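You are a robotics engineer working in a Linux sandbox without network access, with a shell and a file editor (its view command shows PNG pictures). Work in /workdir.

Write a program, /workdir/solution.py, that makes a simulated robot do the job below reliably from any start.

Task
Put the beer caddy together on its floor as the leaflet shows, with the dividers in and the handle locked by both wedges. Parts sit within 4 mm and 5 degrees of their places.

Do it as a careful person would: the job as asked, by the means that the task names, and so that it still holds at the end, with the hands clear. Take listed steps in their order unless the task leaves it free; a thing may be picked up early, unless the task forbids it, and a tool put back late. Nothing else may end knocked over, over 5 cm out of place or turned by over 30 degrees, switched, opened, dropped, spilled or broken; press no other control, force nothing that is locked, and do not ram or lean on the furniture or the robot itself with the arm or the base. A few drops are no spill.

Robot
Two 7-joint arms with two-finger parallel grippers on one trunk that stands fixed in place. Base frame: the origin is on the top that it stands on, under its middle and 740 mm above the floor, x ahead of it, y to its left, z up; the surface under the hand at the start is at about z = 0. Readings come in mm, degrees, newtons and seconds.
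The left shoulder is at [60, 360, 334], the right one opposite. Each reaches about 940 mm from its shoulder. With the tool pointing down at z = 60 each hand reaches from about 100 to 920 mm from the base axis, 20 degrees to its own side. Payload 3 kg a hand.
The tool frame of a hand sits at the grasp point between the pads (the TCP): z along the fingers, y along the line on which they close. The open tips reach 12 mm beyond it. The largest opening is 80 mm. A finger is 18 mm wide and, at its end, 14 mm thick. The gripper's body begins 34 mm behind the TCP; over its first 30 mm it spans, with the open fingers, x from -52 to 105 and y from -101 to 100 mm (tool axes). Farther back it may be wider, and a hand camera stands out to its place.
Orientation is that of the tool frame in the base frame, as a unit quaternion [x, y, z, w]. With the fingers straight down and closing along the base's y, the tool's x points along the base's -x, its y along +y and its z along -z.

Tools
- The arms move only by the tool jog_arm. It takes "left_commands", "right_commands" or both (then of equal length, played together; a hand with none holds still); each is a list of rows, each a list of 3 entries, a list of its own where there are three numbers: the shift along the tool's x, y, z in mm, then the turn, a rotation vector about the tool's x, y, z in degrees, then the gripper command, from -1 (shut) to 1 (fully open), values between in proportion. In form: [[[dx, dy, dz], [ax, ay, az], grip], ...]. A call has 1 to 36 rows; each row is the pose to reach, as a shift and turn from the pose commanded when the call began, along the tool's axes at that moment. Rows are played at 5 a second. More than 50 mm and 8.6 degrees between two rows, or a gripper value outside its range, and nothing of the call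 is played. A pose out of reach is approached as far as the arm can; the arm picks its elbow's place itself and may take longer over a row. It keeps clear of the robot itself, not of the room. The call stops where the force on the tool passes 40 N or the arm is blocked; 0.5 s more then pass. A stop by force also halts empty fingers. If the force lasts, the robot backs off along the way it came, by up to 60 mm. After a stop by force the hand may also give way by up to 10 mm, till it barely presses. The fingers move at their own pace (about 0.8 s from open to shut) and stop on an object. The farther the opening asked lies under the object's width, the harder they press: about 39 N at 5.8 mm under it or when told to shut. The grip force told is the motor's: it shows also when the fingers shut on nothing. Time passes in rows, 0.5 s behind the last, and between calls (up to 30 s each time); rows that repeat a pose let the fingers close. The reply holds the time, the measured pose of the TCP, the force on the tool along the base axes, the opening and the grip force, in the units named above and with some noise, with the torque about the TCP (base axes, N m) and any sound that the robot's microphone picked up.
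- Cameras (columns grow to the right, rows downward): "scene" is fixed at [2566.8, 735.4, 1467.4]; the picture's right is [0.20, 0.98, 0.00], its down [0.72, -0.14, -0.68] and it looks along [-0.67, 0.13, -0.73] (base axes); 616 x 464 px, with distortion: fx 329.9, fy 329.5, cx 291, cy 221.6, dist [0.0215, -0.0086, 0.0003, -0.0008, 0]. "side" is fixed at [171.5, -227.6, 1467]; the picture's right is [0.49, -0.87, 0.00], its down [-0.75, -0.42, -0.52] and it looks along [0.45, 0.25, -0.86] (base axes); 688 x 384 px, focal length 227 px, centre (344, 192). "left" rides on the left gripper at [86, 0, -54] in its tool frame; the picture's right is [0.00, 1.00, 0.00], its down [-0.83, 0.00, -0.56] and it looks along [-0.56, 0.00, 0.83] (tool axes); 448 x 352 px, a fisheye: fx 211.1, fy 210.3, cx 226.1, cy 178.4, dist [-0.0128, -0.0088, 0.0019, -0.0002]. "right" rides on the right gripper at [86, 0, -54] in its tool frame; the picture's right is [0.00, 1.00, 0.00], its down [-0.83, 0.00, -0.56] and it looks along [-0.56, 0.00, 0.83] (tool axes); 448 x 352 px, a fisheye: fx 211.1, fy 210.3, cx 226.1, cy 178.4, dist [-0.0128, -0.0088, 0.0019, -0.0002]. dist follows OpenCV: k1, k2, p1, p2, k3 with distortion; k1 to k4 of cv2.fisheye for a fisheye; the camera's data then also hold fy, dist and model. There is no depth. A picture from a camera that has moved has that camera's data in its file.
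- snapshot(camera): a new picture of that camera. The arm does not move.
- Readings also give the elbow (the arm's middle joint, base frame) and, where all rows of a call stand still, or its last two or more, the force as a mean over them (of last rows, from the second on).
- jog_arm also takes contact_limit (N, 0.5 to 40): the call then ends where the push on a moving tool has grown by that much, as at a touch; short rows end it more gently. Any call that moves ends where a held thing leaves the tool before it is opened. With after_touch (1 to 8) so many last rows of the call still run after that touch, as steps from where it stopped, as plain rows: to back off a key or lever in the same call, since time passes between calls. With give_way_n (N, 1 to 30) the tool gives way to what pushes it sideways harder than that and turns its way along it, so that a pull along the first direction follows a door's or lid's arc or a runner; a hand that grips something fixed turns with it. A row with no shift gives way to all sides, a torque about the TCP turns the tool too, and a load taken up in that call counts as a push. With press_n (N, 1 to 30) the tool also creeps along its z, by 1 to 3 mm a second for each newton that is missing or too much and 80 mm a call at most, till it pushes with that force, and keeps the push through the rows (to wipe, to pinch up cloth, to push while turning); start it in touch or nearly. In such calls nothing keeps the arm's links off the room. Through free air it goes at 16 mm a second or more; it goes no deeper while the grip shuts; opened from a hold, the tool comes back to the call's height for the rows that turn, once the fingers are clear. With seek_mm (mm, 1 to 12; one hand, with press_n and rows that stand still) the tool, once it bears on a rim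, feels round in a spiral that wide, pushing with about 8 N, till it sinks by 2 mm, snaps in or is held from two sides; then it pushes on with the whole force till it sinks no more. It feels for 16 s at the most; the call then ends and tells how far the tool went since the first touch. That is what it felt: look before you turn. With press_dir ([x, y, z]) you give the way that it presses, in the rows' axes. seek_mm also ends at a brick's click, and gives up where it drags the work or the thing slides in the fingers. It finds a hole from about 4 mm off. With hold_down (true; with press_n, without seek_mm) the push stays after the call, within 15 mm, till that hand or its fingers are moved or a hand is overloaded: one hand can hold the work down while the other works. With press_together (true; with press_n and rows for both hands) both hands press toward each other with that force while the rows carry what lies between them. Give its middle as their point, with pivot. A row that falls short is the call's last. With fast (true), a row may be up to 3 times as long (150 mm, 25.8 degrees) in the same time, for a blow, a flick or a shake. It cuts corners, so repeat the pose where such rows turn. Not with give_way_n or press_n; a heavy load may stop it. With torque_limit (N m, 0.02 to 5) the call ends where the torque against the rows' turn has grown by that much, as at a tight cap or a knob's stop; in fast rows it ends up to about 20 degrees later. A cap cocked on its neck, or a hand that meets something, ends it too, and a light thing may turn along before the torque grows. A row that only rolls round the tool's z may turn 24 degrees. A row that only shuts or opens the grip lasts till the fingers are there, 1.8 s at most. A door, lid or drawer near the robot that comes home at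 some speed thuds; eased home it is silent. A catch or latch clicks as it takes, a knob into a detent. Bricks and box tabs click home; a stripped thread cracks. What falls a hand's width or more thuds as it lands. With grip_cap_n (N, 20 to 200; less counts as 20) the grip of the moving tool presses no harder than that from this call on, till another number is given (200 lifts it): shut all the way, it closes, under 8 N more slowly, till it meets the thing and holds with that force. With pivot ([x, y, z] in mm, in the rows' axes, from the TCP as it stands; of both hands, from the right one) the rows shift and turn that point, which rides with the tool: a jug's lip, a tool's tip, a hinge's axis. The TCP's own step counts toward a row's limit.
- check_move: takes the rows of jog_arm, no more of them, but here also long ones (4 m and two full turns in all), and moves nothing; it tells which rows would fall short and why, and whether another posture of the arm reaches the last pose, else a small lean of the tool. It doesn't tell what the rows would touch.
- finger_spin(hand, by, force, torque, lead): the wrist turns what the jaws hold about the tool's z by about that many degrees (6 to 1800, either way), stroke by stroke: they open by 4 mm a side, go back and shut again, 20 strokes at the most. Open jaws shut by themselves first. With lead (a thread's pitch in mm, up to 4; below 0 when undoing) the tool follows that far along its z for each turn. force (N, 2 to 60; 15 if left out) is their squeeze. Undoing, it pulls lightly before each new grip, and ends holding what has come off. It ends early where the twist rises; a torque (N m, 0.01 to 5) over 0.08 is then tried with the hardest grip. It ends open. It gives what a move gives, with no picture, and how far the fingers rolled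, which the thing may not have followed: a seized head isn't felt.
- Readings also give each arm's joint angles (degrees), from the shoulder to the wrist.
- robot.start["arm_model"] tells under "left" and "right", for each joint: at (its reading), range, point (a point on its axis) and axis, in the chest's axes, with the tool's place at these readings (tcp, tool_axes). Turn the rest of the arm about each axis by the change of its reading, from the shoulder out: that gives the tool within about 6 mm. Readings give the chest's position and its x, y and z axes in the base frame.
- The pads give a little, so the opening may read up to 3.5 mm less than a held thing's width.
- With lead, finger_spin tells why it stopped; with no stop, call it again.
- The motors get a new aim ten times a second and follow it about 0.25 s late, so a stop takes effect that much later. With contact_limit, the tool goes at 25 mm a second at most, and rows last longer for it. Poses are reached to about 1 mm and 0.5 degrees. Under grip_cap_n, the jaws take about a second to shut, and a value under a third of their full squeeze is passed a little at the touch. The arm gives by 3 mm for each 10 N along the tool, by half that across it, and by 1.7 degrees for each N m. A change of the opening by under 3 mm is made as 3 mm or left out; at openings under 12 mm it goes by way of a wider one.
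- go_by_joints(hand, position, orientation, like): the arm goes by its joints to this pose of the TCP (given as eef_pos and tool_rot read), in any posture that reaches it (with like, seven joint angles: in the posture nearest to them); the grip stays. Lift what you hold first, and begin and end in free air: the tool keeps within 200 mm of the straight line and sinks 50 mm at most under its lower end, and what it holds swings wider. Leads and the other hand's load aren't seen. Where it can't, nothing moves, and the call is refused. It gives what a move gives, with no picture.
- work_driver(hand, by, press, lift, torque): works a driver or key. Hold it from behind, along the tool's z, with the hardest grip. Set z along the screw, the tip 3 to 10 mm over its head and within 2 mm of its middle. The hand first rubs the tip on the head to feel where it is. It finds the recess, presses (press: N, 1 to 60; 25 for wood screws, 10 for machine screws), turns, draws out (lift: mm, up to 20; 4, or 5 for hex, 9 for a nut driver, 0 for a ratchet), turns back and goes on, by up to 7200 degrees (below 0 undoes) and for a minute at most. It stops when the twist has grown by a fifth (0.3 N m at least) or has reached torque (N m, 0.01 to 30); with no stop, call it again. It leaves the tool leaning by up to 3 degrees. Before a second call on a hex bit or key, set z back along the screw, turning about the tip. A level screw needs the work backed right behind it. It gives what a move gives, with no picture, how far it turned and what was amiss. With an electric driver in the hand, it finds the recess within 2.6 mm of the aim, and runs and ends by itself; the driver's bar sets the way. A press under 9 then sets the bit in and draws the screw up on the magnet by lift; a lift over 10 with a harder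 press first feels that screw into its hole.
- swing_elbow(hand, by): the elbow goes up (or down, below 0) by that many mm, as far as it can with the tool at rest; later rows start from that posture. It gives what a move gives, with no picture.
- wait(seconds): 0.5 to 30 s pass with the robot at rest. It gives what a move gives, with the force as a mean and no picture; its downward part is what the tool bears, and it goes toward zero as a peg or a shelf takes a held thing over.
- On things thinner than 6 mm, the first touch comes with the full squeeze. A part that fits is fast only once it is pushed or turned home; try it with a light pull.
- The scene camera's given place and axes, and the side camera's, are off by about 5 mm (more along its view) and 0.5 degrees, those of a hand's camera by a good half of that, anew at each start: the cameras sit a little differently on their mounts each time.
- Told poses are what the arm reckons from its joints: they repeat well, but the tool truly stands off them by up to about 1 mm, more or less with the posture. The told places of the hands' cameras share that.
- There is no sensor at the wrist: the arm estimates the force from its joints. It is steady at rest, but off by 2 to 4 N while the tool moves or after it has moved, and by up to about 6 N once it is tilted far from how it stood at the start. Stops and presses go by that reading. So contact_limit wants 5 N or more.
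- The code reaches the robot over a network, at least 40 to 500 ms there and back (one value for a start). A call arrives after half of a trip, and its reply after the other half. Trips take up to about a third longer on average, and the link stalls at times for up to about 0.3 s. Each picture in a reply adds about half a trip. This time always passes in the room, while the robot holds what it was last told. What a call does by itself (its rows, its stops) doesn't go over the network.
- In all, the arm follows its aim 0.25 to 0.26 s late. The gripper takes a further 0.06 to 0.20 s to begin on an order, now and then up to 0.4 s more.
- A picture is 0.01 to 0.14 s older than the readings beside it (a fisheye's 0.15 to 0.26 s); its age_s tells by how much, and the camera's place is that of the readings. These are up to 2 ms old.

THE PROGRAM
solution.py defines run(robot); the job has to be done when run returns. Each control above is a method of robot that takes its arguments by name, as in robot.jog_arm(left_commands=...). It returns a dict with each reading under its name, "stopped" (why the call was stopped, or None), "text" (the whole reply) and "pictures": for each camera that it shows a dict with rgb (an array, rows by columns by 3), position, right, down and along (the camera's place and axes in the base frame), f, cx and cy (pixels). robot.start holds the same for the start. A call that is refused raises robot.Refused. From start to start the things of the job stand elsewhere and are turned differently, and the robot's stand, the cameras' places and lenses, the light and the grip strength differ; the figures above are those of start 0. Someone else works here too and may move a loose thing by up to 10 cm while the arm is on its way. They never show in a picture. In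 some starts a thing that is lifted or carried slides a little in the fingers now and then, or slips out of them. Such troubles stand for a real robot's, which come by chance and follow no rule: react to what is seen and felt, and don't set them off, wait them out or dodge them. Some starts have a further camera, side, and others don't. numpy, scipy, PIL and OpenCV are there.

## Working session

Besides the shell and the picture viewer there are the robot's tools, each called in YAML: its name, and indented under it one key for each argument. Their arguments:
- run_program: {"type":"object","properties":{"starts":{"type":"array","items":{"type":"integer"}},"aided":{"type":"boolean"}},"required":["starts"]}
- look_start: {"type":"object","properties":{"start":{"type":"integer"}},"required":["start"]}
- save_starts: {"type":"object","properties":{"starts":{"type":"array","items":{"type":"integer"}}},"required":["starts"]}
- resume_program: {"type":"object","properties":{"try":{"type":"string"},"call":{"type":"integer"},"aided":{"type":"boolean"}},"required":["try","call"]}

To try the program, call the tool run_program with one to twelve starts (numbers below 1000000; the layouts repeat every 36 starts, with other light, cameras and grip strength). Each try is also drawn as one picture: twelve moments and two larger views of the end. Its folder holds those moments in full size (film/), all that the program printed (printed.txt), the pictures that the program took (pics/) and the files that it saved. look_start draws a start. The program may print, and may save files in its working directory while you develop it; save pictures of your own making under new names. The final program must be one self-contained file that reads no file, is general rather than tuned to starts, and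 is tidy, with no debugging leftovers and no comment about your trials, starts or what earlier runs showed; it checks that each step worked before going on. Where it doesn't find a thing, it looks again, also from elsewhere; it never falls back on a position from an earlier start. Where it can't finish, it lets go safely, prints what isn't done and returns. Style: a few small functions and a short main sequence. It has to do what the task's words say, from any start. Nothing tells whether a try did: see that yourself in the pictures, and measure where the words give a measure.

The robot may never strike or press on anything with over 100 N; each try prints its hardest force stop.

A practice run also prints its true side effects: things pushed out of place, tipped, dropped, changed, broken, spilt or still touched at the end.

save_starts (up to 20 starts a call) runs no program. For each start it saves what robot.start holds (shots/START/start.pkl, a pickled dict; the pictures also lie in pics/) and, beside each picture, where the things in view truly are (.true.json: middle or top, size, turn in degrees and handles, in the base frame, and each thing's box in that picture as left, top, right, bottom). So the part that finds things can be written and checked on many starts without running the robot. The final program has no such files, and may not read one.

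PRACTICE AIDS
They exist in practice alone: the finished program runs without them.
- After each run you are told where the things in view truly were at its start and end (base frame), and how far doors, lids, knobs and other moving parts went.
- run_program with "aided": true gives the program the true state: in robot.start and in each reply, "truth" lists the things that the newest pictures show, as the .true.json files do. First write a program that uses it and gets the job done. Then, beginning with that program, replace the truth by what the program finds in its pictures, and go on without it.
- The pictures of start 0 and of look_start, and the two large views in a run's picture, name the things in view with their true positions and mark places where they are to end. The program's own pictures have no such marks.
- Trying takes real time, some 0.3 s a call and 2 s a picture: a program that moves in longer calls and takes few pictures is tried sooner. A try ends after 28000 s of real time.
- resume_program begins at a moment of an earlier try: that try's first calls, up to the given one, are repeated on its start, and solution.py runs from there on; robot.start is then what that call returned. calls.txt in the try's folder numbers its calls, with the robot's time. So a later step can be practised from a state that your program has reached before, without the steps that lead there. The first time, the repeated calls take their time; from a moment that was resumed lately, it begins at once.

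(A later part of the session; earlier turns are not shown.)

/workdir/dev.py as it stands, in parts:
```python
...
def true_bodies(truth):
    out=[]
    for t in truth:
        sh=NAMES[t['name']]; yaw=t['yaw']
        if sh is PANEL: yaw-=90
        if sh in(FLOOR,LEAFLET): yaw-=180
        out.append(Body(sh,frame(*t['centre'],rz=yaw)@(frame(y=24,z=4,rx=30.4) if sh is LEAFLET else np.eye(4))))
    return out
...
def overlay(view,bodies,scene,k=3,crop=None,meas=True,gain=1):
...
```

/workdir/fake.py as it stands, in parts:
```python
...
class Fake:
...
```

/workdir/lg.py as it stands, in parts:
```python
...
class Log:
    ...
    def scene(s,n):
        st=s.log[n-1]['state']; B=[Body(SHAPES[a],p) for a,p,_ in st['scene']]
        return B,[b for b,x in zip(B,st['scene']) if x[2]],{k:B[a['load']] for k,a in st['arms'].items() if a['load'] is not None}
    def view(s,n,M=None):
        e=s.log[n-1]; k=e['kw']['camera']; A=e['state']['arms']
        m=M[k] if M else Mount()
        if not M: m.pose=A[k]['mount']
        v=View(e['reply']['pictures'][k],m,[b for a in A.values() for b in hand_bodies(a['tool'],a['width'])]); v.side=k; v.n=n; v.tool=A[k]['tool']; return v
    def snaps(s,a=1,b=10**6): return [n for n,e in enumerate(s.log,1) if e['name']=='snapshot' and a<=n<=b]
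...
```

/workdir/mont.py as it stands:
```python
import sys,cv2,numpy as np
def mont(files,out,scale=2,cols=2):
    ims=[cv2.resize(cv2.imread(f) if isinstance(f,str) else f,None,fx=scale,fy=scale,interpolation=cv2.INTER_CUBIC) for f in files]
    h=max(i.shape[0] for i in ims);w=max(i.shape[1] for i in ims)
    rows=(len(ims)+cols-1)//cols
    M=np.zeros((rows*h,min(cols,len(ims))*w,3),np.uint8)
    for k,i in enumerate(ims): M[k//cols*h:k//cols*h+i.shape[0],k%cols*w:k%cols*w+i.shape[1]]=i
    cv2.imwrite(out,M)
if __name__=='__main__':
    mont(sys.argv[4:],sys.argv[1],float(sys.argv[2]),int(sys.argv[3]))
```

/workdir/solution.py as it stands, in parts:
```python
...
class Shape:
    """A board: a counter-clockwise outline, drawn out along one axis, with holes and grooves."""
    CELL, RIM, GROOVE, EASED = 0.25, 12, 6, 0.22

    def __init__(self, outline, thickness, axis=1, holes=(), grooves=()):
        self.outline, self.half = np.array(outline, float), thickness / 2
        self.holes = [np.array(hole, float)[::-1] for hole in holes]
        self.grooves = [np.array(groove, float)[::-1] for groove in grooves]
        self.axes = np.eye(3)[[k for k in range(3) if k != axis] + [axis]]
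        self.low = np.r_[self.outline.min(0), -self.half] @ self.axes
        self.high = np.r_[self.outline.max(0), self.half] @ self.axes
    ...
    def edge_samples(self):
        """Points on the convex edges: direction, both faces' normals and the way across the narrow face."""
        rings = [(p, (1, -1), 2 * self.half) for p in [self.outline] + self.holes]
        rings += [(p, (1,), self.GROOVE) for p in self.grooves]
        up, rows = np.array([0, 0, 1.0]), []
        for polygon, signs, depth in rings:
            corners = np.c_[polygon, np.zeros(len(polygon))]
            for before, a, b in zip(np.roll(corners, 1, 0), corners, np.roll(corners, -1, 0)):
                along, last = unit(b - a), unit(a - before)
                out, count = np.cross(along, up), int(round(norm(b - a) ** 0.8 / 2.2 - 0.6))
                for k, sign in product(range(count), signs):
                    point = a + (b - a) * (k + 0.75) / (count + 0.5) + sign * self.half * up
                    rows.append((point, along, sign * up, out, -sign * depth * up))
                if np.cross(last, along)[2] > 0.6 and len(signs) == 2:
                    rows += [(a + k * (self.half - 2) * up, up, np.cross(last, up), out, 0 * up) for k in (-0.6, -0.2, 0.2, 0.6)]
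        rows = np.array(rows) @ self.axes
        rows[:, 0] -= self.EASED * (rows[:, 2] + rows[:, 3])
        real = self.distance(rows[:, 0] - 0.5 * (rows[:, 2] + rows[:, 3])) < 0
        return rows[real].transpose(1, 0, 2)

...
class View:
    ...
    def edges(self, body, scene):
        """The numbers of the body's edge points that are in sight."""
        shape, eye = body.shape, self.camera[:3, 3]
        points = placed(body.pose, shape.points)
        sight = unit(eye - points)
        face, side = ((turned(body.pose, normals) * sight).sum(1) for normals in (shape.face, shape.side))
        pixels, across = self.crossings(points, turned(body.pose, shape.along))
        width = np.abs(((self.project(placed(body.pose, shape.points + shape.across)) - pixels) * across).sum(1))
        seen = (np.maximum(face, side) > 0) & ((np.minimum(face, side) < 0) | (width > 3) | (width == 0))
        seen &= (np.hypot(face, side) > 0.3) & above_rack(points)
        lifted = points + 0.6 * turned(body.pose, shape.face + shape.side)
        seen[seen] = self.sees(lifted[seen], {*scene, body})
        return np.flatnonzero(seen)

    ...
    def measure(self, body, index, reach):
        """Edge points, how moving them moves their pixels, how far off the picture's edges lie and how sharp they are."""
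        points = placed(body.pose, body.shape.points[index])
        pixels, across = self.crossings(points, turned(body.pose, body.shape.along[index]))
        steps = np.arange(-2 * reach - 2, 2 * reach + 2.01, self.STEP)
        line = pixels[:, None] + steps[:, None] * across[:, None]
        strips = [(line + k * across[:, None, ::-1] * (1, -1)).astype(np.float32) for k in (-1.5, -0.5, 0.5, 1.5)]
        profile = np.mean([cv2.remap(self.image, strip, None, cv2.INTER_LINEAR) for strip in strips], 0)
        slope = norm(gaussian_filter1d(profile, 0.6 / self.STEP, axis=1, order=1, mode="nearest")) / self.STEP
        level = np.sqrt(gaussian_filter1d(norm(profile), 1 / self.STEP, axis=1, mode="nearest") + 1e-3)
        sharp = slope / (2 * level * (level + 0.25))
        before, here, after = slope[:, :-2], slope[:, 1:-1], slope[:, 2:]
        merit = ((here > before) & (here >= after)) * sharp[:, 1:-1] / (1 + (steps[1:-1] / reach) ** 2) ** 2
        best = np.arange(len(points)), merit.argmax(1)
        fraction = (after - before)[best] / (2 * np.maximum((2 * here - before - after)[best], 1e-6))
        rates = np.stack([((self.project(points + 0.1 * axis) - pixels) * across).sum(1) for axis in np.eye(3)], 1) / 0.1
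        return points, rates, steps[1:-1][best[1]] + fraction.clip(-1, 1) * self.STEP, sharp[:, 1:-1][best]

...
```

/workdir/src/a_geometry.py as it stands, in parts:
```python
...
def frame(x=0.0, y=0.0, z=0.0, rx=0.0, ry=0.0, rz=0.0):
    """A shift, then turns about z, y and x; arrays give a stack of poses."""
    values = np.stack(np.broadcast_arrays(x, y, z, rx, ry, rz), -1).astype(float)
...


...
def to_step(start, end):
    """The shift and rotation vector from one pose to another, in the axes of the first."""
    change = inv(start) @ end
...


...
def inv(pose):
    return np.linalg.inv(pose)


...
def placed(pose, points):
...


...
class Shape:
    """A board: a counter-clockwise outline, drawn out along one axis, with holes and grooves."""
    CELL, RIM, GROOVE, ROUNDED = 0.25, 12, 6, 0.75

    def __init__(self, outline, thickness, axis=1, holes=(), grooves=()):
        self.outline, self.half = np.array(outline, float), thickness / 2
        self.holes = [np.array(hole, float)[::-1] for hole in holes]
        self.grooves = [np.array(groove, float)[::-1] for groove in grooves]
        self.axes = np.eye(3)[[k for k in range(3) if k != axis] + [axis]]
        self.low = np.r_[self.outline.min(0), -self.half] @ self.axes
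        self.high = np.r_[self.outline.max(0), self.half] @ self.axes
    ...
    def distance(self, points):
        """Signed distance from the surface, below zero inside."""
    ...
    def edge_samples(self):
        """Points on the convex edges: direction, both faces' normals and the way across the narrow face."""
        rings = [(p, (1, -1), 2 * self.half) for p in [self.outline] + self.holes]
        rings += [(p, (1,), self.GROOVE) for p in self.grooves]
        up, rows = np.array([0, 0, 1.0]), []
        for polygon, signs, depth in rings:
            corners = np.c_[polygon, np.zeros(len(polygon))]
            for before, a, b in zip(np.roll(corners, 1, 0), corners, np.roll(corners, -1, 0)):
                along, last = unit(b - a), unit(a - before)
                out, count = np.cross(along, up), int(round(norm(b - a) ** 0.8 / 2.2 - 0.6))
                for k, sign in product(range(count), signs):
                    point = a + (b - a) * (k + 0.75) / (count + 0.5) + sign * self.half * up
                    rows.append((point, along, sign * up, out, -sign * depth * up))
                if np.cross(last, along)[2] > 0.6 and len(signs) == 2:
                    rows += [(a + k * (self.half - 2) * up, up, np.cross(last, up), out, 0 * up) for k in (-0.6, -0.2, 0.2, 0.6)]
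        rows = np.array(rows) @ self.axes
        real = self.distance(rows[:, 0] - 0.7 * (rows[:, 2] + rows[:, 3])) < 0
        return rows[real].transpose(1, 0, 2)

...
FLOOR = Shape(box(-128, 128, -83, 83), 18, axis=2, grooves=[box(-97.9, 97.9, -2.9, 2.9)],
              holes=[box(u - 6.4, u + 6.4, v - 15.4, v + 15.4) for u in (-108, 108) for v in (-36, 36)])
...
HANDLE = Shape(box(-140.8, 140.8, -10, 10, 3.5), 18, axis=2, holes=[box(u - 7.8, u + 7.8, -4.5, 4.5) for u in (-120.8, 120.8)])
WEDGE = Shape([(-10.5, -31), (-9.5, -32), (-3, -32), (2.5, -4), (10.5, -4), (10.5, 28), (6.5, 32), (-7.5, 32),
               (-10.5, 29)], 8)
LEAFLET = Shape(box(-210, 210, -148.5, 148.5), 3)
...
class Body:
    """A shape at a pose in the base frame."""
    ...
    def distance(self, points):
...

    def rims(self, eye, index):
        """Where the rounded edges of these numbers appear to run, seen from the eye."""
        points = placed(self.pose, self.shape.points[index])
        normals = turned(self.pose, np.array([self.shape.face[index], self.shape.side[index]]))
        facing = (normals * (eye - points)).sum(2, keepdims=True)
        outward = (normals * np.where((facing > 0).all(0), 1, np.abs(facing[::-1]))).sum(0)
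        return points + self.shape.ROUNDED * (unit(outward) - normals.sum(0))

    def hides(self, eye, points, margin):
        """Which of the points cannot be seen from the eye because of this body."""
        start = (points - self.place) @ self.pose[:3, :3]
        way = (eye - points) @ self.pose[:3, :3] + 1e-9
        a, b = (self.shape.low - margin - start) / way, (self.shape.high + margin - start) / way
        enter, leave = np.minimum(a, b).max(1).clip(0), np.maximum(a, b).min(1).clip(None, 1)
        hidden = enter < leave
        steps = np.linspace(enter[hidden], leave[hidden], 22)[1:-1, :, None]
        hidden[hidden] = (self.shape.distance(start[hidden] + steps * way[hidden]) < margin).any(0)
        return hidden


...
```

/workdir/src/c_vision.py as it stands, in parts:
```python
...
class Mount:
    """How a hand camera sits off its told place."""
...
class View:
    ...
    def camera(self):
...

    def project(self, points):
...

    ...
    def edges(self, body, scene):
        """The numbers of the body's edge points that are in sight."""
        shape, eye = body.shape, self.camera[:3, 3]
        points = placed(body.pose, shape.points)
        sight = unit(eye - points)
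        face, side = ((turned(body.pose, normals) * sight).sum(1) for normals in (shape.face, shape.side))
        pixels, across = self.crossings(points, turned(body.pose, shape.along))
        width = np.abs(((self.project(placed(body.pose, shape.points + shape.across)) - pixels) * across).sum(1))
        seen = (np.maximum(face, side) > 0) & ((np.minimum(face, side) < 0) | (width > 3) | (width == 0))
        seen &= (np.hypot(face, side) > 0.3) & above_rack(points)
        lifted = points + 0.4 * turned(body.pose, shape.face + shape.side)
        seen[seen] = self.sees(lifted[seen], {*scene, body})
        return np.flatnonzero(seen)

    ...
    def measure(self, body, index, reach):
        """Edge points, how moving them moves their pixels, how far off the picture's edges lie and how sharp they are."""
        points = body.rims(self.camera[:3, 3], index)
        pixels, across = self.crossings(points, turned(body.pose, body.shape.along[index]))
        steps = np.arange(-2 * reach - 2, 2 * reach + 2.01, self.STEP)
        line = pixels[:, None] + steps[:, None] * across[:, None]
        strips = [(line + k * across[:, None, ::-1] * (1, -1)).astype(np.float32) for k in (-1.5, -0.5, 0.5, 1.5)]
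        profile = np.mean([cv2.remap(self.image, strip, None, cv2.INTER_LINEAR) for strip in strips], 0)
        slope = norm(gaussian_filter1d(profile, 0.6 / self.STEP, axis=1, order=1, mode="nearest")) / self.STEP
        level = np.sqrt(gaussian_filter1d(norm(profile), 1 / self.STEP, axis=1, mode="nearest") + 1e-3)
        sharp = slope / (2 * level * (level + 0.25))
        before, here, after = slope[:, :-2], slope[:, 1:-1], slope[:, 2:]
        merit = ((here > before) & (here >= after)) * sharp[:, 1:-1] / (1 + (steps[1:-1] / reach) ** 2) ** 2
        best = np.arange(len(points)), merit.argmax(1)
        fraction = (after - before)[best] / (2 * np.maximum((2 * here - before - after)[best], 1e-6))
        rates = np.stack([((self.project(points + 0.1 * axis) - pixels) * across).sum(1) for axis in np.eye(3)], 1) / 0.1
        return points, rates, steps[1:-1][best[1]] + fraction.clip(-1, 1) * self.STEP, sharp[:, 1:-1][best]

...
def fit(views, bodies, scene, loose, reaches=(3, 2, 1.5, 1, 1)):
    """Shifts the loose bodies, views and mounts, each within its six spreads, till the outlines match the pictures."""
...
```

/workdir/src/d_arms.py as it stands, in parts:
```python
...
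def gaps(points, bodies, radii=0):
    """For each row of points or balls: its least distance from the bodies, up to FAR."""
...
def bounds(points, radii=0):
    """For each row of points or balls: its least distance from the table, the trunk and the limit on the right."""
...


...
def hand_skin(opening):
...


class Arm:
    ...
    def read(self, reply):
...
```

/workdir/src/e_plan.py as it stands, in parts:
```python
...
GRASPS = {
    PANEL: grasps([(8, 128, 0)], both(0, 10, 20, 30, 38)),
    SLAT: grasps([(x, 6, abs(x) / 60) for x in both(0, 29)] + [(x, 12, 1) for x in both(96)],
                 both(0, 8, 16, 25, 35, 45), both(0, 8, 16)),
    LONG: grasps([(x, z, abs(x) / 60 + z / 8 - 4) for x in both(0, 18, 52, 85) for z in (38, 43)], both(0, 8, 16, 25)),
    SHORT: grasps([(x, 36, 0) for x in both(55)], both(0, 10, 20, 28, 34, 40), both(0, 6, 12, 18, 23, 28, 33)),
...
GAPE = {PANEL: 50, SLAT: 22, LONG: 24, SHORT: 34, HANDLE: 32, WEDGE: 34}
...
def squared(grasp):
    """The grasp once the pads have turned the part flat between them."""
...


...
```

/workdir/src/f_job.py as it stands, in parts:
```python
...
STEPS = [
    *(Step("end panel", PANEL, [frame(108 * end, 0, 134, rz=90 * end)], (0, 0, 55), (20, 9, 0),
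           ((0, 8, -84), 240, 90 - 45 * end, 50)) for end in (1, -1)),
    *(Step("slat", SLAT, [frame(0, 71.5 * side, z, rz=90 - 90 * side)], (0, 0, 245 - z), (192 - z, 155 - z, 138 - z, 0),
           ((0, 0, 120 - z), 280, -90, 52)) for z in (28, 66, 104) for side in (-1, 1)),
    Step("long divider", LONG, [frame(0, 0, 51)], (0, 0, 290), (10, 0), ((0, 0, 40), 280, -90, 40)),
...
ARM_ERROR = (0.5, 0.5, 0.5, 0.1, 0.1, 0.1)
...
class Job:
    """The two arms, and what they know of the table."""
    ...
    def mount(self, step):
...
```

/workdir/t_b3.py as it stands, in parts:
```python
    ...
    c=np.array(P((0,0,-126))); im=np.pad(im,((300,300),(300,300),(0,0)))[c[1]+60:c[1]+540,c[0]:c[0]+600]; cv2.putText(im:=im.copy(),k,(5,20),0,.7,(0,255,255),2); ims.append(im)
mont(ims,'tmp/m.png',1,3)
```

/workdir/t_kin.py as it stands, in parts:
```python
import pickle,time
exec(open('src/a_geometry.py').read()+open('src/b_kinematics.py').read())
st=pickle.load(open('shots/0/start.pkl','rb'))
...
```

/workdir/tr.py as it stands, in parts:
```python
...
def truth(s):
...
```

```bash
cd /workdir; cat > t_r2.py <<'EOF'
from lg import *
ims=[]
for run,m in (('015_start2',146),('015_start5',141),('014_start1',203),('015_start3',141)):
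    L=Log(run); m=L.snaps(m)[0]
    V=[L.view(m),L.view(m+1)]; B,built,loads=L.scene(m); part=loads[V[0].side]; v=V[0]
    g=inv(part.pose)@v.tool; g=squared(g); g[1,3]=0; part.pose=v.tool@inv(g)
    i=v.edges(part,B); pts,rates,off,sh=v.measure(part,i,3)
    P=part.shape.points[i]; k=(abs(P[:,2]-P[:,2].max())<6)&(abs(part.shape.along[i][:,0])>.9)
    ry=rates@part.pose[:3,1]
    print(run,m,'mount',to_step(np.eye(4),v.mount.pose))
    for s in (1,-1):
        kk=np.flatnonzero(k&(P[:,1]*s>0)); kk=kk[np.argsort(P[kk,0])]; print(' x',P[kk,0].round()); print('  y',(placed(inv(part.pose),pts)[:,1]+off/ry)[kk].round(1), '\n  sh',sh[kk].round(2))
    ims.append(overlay(v,[part]+built,B,k=3,crop=(160,0,290,352),gain=1.6 if len(ims)<3 else 1))
mont(ims,'tmp/m.png',1,4)
EOF
python t_r2.py
```

```text
015_start2 146 mount [ 2.69  0.88  4.17 -0.13 -0.13 -0.  ]
 x [-72. -67. -62. -57. -52. -47. -42. -26. -21. -15. -10.  -5.   0.   5.  26.  42.  47.  52.  57.]
  y [3.  2.9 2.7 2.8 2.8 2.5 2.8 2.6 2.6 2.5 2.6 2.8 2.8 2.8 2.8 2.9 2.8 2.7 2.7] 
  sh [0.07 0.09 0.06 0.03 0.02 0.02 0.02 0.02 0.04 0.02 0.04 0.11 0.1  0.07 0.2  0.2  0.19 0.19 0.2 ]
 x [-72. -67. -62. -57. -52. -47. -42. -26. -21. -15. -10.  -5.   0.   5.  26.  42.  47.  52.  57.]
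  y [-1.9 -2.7 -2.7 -2.6 -2.5 -2.6 -1.7 -1.9 -1.7 -1.7 -1.8 -2.  -1.8 -1.7 -1.7 -1.7 -1.5 -1.7 -1.8] 
  sh [0.09 0.02 0.02 0.01 0.02 0.01 0.05 0.07 0.06 0.05 0.08 0.15 0.13 0.09 0.09 0.11 0.06 0.07 0.04]
015_start5 141 mount [ 1.24  0.18 -4.42 -0.31 -0.09 -0.06]
 x [-82. -77. -72. -67. -62. -57. -52. -47. -42. -26. -21. -15. -10.  -5.   0.   5.  21.  26.  42.  47.]
  y [3.  2.8 2.8 2.8 3.  2.3 2.8 3.3 2.6 3.  3.  3.  2.6 3.2 3.2 3.  3.  3.1 3.2 3.1] 
  sh [0.05 0.03 0.05 0.05 0.03 0.02 0.04 0.02 0.02 0.09 0.12 0.08 0.04 0.2  0.14 0.1  0.17 0.23 0.17 0.17]
 x [-82. -77. -72. -67. -62. -57. -52. -47. -42. -26. -21. -15. -10.  -5.   0.   5.  21.  26.  42.  47.]
  y [-1.6 -1.7 -1.7 -1.6 -1.6 -1.7 -1.8 -1.8 -1.7 -2.1 -2.1 -2.3 -2.3 -1.9 -1.7 -1.7 -1.9 -1.8 -2.4 -0.9] 
  sh [0.08 0.09 0.1  0.12 0.12 0.12 0.14 0.14 0.13 0.05 0.06 0.06 0.03 0.17 0.18 0.15 0.05 0.03 0.02 0.03]
014_start1 203 mount [ 2.8   4.54 -1.74 -0.12  0.33 -0.29]
 x [-69. -63. -57. -51. -15.  -9.  -3.   3.   9.  15.  21.  27.  33.  39.  45.  51.  57.  63.]
  y [3.2 3.2 5.6 3.2 3.5 3.3 3.3 3.3 3.4 4.3 3.5 3.4 3.6 3.4 3.4 4.3 3.5 3.5] 
  sh [0.15 0.06 0.11 0.13 0.21 0.22 0.15 0.12 0.18 0.06 0.16 0.12 0.14 0.12 0.12 0.02 0.15 0.13]
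 x [-69. -63. -57. -51. -15.  -9.  -3.   3.   9.  15.  21.  27.  33.  39.  45.  51.  57.  63.]
  y [-5.  -5.  -5.1 -5.2 -5.4 -5.4 -5.1 -5.1 -5.3 -5.3 -5.1 -5.1 -5.1 -5.1 -5.2 -4.4 -5.2 -5.2] 
  sh [0.09 0.12 0.15 0.13 0.2  0.2  0.06 0.04 0.07 0.09 0.07 0.06 0.06 0.05 0.05 0.02 0.07 0.09]
015_start3 141 mount [ 0.43 -1.45 -6.9  -0.27  0.32 -0.08]
 x [51. 58. 64. 71. 78. 85.]
  y [11.6  8.6  8.6  8.6  8.6  9.6] 
  sh [0.03 0.03 0.05 0.09 0.11 0.02]
 x [51. 58. 64. 71. 78. 85.]
  y [-10.5 -10.4 -10.6 -10.7 -10.9 -10.7] 
  sh [0.14 0.13 0.13 0.12 0.14 0.07]
```

View /workdir/tmp/m.png

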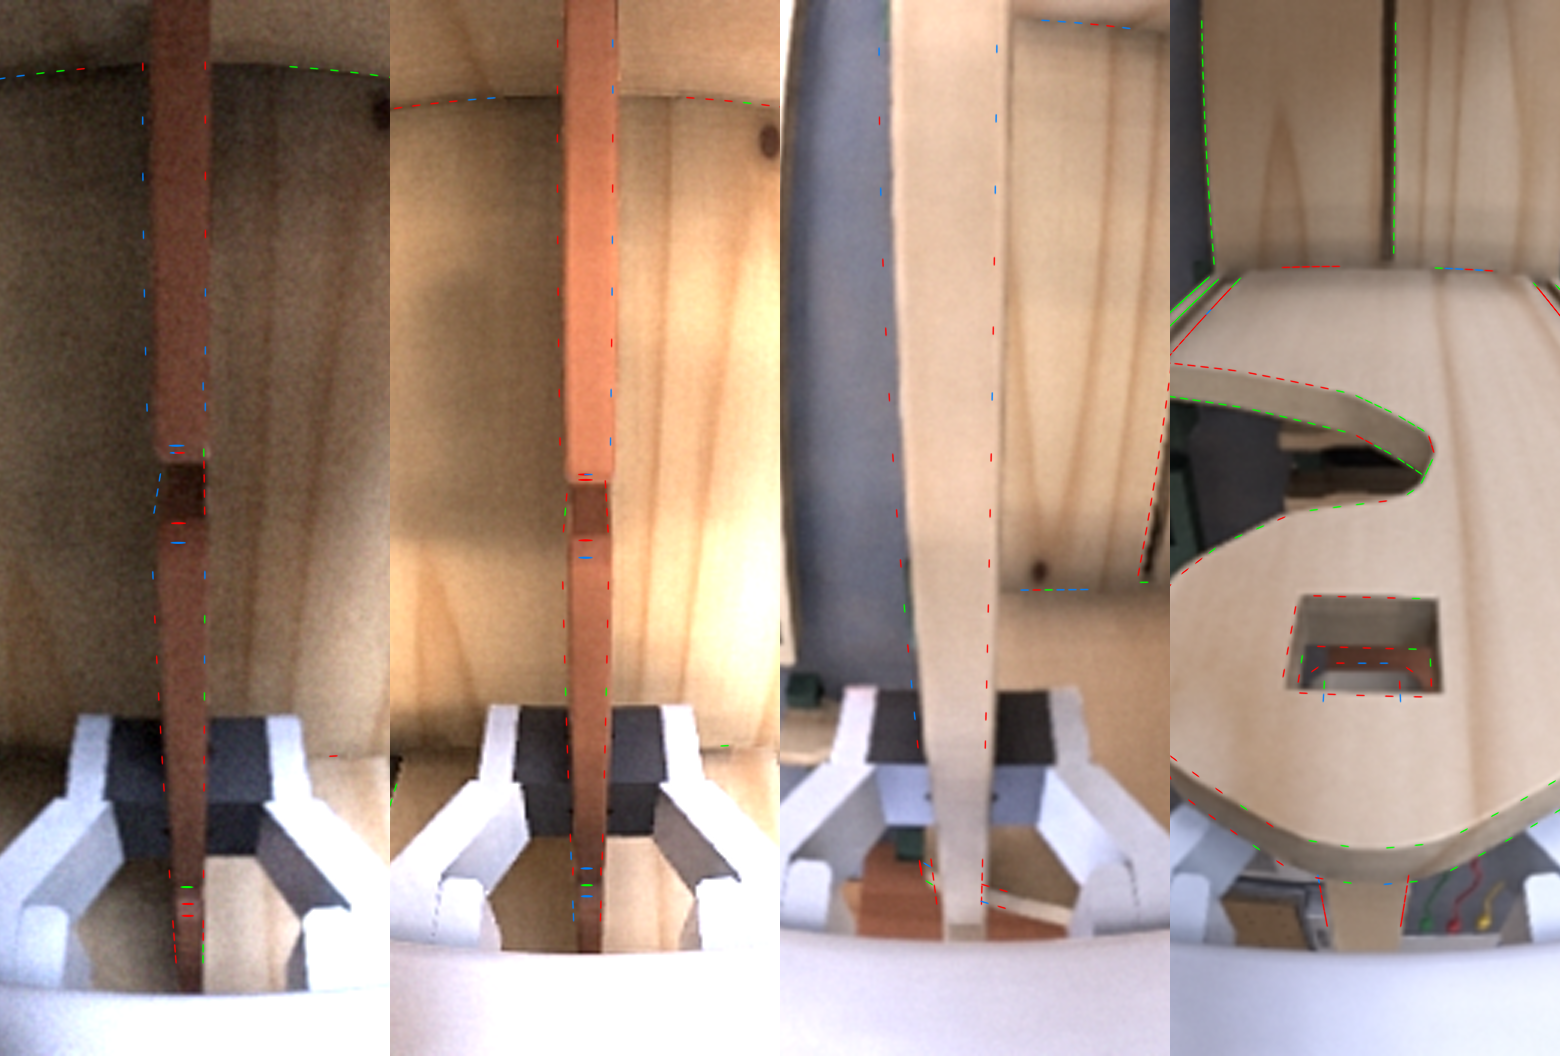

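```bash
cd /workdir; python - <<'EOF'
p='src/a_geometry.py'; s=open(p).read()
s=s.replace("CELL, RIM, GROOVE, ROUNDED = 0.25, 12, 6, 0.75","CELL, RIM, GROOVE, EASED = 0.25, 12, 6, 0.22")
s=s.replace("        real = self.distance(rows[:, 0] - 0.7 *","        rows[:, 0] -= self.EASED * (rows[:, 2] + rows[:, 3])\n        real = self.distance(rows[:, 0] - 0.5 *")
a=s.index("    def rims("); b=s.index("    def hides("); s=s[:a]+s[b:]
open(p,'w').write(s)
p='src/c_vision.py'; s=open(p).read()
s=s.replace("points = body.rims(self.camera[:3, 3], index)","points = placed(body.pose, body.shape.points[index])").replace("lifted = points + 0.4 *","lifted = points + 0.6 *")
open(p,'w').write(s)
EOF
cat > t_r.py <<'EOF'
from lg import *
import dev,collections
dev.print=lambda *a,**k:None
np.set_printoptions(precision=1,floatmode='fixed',sign=' ')
for spec in sys.argv[1:]:
    run,a,b=spec.split(':')
    L=Log(run); S=[m for m in L.snaps(int(a),int(b)) if 'measure' in L.log[m-1]['where']][::2]
    for m in S:
      k=max(k for k in L.marks if L.marks[k][0]<m); print(run,m,end=' ')
      for r in (1,0.15,0.03):
        V=[L.view(m),L.view(m+1)]; B,built,loads=L.scene(min(m+2,len(L.log))); part=loads[V[0].side]; v=V[0]
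        part.pose=v.tool@L.log[min(m+1,len(L.log)-1)]['state']['arms'][v.side]['grip']
        fit(V,built,B,{v:ARM_ERROR for v in V},(2,1.5,1))
        g=squared(inv(part.pose)@v.tool); part.pose=v.tool@inv(g); sp=(1,1,1,r,1,r)
        fit(V,[part],B,{part:sp},(4,3,2,1.5,1))
        fit(V,built+[part],B,{part:sp}|{v:ARM_ERROR for v in V},(1,1))
        goal=built[0].pose@STEPS[k].goals[0]; f=frame(z=part.shape.low[2])
        print(to_step(goal@f,part.pose@f),end=' ')
      print('tool',to_step(goal@frame(rx=180),v.tool)[:3])
EOF
python t_r.py 015_start2:130:202 015_start5:130:200
```

```text
015_start2 136 [ -1.2   2.6 289.2   0.7  -0.2  -0.1] [ -0.7   1.9 289.2   0.2  -0.4  -0.1] [ -0.6   1.8 289.3   0.1  -0.5  -0.1] tool [  16.9   -0.9 -327.8]
015_start2 141 [-1.5 -2.7 10.6 -1.3  0.4  0.1] [-1.8 -1.7 10.6 -0.6  0.5  0.1] [-1.8 -1.6 10.6 -0.6  0.5  0.0] tool [ 18.4   0.8 -48.2]
015_start2 146 [-1.2  0.7  7.8  0.4  0.7  0.1] [-1.2  0.8  7.8  0.4  0.7  0.1] [-1.0  0.8  7.7  0.4  0.6 -0.1] tool [ 19.0  -0.1 -44.0]
015_start2 152 [-0.2 -0.2  5.2 -0.3 -0.2  0.2] [-0.9  0.3  4.9  0.1  0.3  0.1] [-0.2  0.4  5.2  0.1 -0.2 -0.0] tool [ 18.6  -0.2 -43.1]
015_start2 158 [-0.4  0.8  7.3  0.5 -0.2  0.2] [-0.5  0.8  7.3  0.6 -0.2  0.1] [-0.3  0.8  7.3  0.6 -0.2  0.0] tool [ 18.9  -0.1 -43.6]
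015_start2 164 [-1.3  0.3  7.7  0.4  0.5 -0.0] [-1.2  0.2  7.7  0.3  0.5 -0.1] [-1.1  0.2  7.7  0.3  0.4 -0.2] tool [ 19.2   0.3 -43.7]
015_start2 170 [-1.6  1.1  8.6  0.5  0.9  0.0] [-1.4  0.9  8.5  0.3  0.8  0.0] [-1.5  0.9  8.6  0.3  0.8 -0.2] tool [ 19.6  -0.3 -44.1]
015_start2 176 [-1.5  0.3  6.4 -0.1  0.6 -0.1] [-1.4  0.2  6.2 -0.2  0.6 -0.1] [-1.3  0.2  6.2 -0.1  0.6 -0.2] tool [ 18.9  -0.3 -43.2]
015_start2 182 [ 0.8  0.7  6.7 -0.2 -0.3 -0.1] [ 0.8  0.7  6.7 -0.3 -0.3 -0.1] [ 0.8  0.7  6.7 -0.3 -0.3 -0.1] tool [ 19.7  -1.0 -43.4]
015_start2 188 [ 1.8  0.5  6.2  0.8 -1.6  0.0] [ 2.3 -0.2  6.1  0.3 -1.8  0.0] [ 2.4 -0.3  6.1  0.2 -1.8  0.1] tool [ 19.1   0.7 -43.0]
015_start2 194 [ 0.0  0.6  8.5  0.1  0.3  0.0] [ 0.4 -0.1  8.4 -0.3  0.1 -0.0] [ 0.7 -0.2  8.3 -0.4 -0.0 -0.1] tool [ 20.9  -0.5 -44.3]
015_start2 200 [-1.9  1.1  8.5  0.7  0.4  0.1] [-1.2 -0.0  8.2 -0.0  0.1  0.1] [-0.9 -0.2  8.1 -0.1 -0.0 -0.0] tool [ 19.3   0.0 -43.8]
015_start5 136 [ -0.6   1.9 290.6   0.2   0.1  -0.0] [ -0.4   1.6 290.6  -0.0   0.0  -0.0] [ -0.4   1.5 290.5  -0.1   0.0  -0.1] tool [  17.1   -1.0 -327.9]
015_start5 141 [-2.4  1.2 10.8  0.5  1.0  0.1] [-2.2  0.3 10.8 -0.0  0.9  0.1] [-2.3  0.1 10.8 -0.1  0.9 -0.1] tool [ 17.5   0.5 -47.1]
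015_start5 146 [ 1.0 -0.2  3.1 -0.2 -0.6  0.1] [ 1.3 -0.5  3.4 -0.3 -0.9  0.1] [ 1.5 -0.6  3.6 -0.3 -1.0 -0.1] tool [ 17.9   0.7 -40.3]
015_start5 152 Traceback (most recent call last):
  File "/workdir/t_r.py", line 11, in <module>
    V=[L.view(m),L.view(m+1)]; B,built,loads=L.scene(min(m+2,len(L.log))); part=loads[V[0].side]; v=V[0]
                                                                                ~~~~~^^^^^^^^^^^
KeyError: 'right'
```

```bash
cd /workdir; grep -v "^. slat" tmp/fbg.txt | grep -E "=====|TROUBLE|handle" | cut -c1-200; cat > t_h.py <<'EOF'
from fake import *
import dev
for n in range(36):
    T=true_bodies(truth(n)); h=[b for b in T if b.shape is HANDLE][0]; f=[b for b in T if b.shape is FLOOR][0]
    print(n,(h.place-f.place)[:2].round(),round((np.degrees(np.arctan2(h.pose[1,0],h.pose[0,0]))+90)%180-90),end='; ')
for n in map(int,sys.argv[1:]):
    R=Fake(n); J=Job(R); T=true_bodies(truth(n)); J.floor=[b for b in T if b.shape is FLOOR][0]
    J.scene+=[b for b in T if b.shape in(FLOOR,HANDLE,WEDGE,LEAFLET)]+[Body(s.shape,J.floor.pose@s.goals[0]) for s in STEPS[:11]]
    h=[b for b in T if b.shape is HANDLE][0]; print('\n',n,h.place)
    poses,costs=GRASPS[HANDLE]; pts=placed(h.pose@poses,hand_skin(GAPE[HANDLE])); O=[b for b in J.scene if b is not h]
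    for g,a,b,c in zip(h.pose@poses,gaps(pts,O),gaps(pts,[h]),bounds(pts)):
        if min(b,c)>0: print(g[:3,3].round(),'back',-g[:3,2].round(2),'cam',g[0,0].round(),a.round(1),b.round(1),c.round(1))
EOF
python t_h.py 4
```

```text
===== 0
11 handleTROUBLE no handle can be gripped
   TROUBLE again ['<lambda>', '<genexpr>']
===== 24
11 handle   pick [548. -15.] l c12.1 u129 lean[-15.   1.] cam[-1.  0.] | put r c2.4 u129 lean[-0.  0.] cam[-1. -0.] | 4s robot 584
===== 28
1 end panel   pick [ 270. -350.] l c1.0 u8 lean[10. -0.] cam[-1.  0.] | put l c0.2 u8 lean[  0. -10.] cam[-0.  1.] | TROUBLE the right arm cannot get there
   TROUBLE the right arm cannot get there ['carry', 'ins', 'insert', 'face', 'reach']
8 long divider   pick [ 225. -170.] l c9.0 u52 lean[-0.  8.] cam[-0.  1.] | put l c4.1 u-52 lean[ 8. -0.] cam[ 1. -0.] | TROUBLE the right arm cannot get there
   TROUBLE the right arm cannot get there ['carry', 'ins', 'insert', 'face', 'reach']
11 handle   pick [560. -61.] r c8.9 u129 lean[-0. -0.] cam[-1.  0.] | put r c2.5 u129 lean[0. 0.] cam[-1.  0.] | Traceback (most recent call last):
0 [ 22. 150.] -9; 1 [ -5. 144.] -6; 2 [ -3. 136.] 4; 3 [ 23. 173.] 3; 4 [ -4. 143.] 5; 5 [  4. 146.] -4; 6 [  9. 159.] 10; 7 [ 13. 146.] -7; 8 [  6. 114.] -1; 9 [ 13. 157.] -10; 10 [ 14. 187.] -1; 11 [ 20. 151.] -9; 12 [-186.  197.] -1; 13 [-18. 117.] 3; 14 [ -6. 139.] 5; 15 [ 12. 140.] 12; 16 [219. 194.] -3; 17 [-50. 188.] 0; 18 [ -7. 148.] -15; 19 [ -2. 151.] 10; 20 [  4. 187.] -4; 21 [-14. 152.] 8; 22 [  3. 130.] 8; 23 [ -4. 154.] 7; 24 [-12. 150.] -3; 25 [-19. 142.] -1; 26 [ 20. 142.] -11; 27 [-17. 156.] 9; 28 [  0. 154.] -19; 29 [-17. 142.] 6; 30 [ 20. 156.] 0; 31 [  0. 150.] -10; 32 [  4. 149.] -13; 33 [  2. 151.] -15; 34 [ 12. 135.] -10; 35 [  7. 128.] -6; 
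 4 [556. -22.   9.]
[427. -33.  14.] back [ 0. -0.  1.] cam -1.0 -5.8 6.0 2.0
[427. -33.  14.] back [-0.  0.  1.] cam 1.0 -5.8 6.0 2.0
[427. -33.  17.] back [ 0. -0.  1.] cam -1.0 -5.8 6.0 5.0
[427. -33.  17.] back [-0.  0.  1.] cam 1.0 -5.8 6.0 5.0
[427. -33.  17.] back [-0.26 -0.02  0.97] cam -1.0 -0.3 6.0 2.8
[427. -33.  17.] back [-0.26 -0.02  0.97] cam 1.0 -0.3 6.0 2.8
[427. -33.  17.] back [0.26 0.02 0.97] cam -1.0 -5.9 6.0 2.8
[427. -33.  17.] back [0.26 0.02 0.97] cam 1.0 -5.9 6.0 2.8
[427. -33.  17.] back [-0.42 -0.04  0.91] cam -1.0 7.5 6.0 1.9
[427. -33.  17.] back [-0.42 -0.04  0.91] cam 1.0 7.5 6.0 1.9
[427. -33.  17.] back [0.42 0.04 0.91] cam -1.0 -5.6 6.0 1.9
[427. -33.  17.] back [0.42 0.04 0.91] cam 1.0 -5.6 1.1 1.9
[427. -33.  17.] back [-0.57 -0.05  0.82] cam -1.0 15.2 6.0 0.1
[427. -33.  17.] back [-0.57 -0.05  0.82] cam 1.0 15.2 6.0 1.4
[427. -33.  17.] back [0.57 0.05 0.82] cam -1.0 -5.1 3.0 1.4
[427. -33.  17.] back [-0.7  -0.06  0.71] cam 1.0 15.3 6.0 1.4
[685. -11.  14.] back [ 0. -0.  1.] cam -1.0 -5.5 6.0 2.0
[685. -11.  14.] back [-0.  0.  1.] cam 1.0 -5.5 6.0 2.0
[685. -11.  17.] back [ 0. -0.  1.] cam -1.0 -5.5 6.0 5.0
[685. -11.  17.] back [-0.  0.  1.] cam 1.0 -5.5 6.0 5.0
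[685. -11.  17.] back [-0.26 -0.02  0.97] cam -1.0 -5.7 6.0 2.8
[685. -11.  17.] back [-0.26 -0.02  0.97] cam 1.0 -5.7 6.0 2.8
[685. -11.  17.] back [0.26 0.02 0.97] cam -1.0 7.3 6.0 2.8
[685. -11.  17.] back [0.26 0.02 0.97] cam 1.0 7.3 6.0 2.8
[685. -11.  17.] back [-0.42 -0.04  0.91] cam -1.0 -5.8 1.1 1.9
[685. -11.  17.] back [-0.42 -0.04  0.91] cam 1.0 -5.0 6.0 1.9
[685. -11.  17.] back [0.42 0.04 0.91] cam -1.0 15.1 6.0 1.9
[685. -11.  17.] back [0.42 0.04 0.91] cam 1.0 15.1 6.0 1.9
[685. -11.  17.] back [-0.57 -0.05  0.82] cam 1.0 -5.0 3.0 1.4
[685. -11.  17.] back [0.57 0.05 0.82] cam -1.0 22.7 6.0 1.4
[685. -11.  17.] back [0.57 0.05 0.82] cam 1.0 22.7 6.0 0.1
[685. -11.  17.] back [0.7  0.06 0.71] cam -1.0 29.2 6.0 1.4
```

```bash
cd /workdir; tail -12 tmp/fbg.txt | cut -c1-160; ls runs; cat > t_c.py <<'EOF'
from lg import *
L=Log(sys.argv[1]); S=L.snaps(); B,built,_=L.scene(L.marks[0][0]+1) if 0 in L.marks and len(L.log)>L.marks[0][0] else L.scene(len(L.log)); ims=[]
M={k:Mount() for k in('left','right')}
for k in M: M[k].pose=L.log[-1]['state']['arms'][k]['mount']
for m in [S[int(k)] for k in sys.argv[2:]]:
    v=L.view(m,M); im=np.ascontiguousarray(overlay(v,[],B,k=2))
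    for sx,sy in product((1,-1),(1,-1)):
        for p in ((140,95,0),(140,95,12),(110,95,12),(140,65,12)):
            cv2.circle(im,tuple(((v.project(placed(built[0].pose,np.array([p])*(sx,sy,1)-(0,0,9)))[0]+.5)*2).astype(int).tolist()),1,(0,0,255),-1)
    ims.append(im[:600])
mont(ims,'tmp/m.png',1,2)
EOF
python t_c.py 011_start13 17 19 23 25
```

```text
    return self.carry(hold.arm, step)
           ~~~~~~~~~~^^^^^^^^^^^^^^^^
  File "/workdir/src/f_job.py", line 271, in carry
    return self.insert(puts[0], step)
           ~~~~~~~~~~~^^^^^^^^^^^^^^^
  File "/workdir/t_fake.py", line 9, in ins
    def ins(s,h,st): print('put',desc(h),end=' | '); return _i(s,h,st)
                                                            ~~^^^^^^^^
  File "/workdir/src/f_job.py", line 228, in insert
    out += sways[int((goal[0, 0] > 0) == (stop > 100))] - 2
           ~~~~~^^^^^^^^^^^^^^^^^^^^^^^^^^^^^^^^^^^^^^^
IndexError: list index out of range
002_start1
004_start0
005_start2
006_start2
007_start2
007_start3
008_start0
008_start1
008_start13
008_start18
008_start20
008_start26
009_start2
010_start18
010_start21
010_start28
010_start6
011_start18
011_start28
011_start6
012_start0
012_start2
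013_start0
013_start2
013_start3
013_start4
014_start0
014_start1
014_start2
014_start3
015_start2
015_start3
015_start4
015_start5Traceback (most recent call last):
  File "/workdir/t_c.py", line 2, in <module>
    L=Log(sys.argv[1]); S=L.snaps(); B,built,_=L.scene(L.marks[0][0]+1) if 0 in L.marks and len(L.log)>L.marks[0][0] else L.scene(len(L.log)); ims=[]
  File "/workdir/lg.py", line 5, in __init__
    s.dir=glob.glob(f'/workdir/runs/{run}')[0]; d=pickle.load(open(s.dir+'/log.pkl','rb')); s.log=d['log']; s.marks=d['marks']
          ~~~~~~~~~~~~~~~~~~~~~~~~~~~~~~~~~^^^
IndexError: list index out of range
```

```bash
cd /workdir; python t_c.py 015_start4 9 13; grep -c . runs/008_start13/calls.txt; ls shots/8/pics
```

```text
33
000_left.json
000_left.png
000_left.true.json
000_right.json
000_right.png
000_right.true.json
000_scene.json
000_scene.png
000_scene.true.json
000_side.json
000_side.png
000_side.true.json
```

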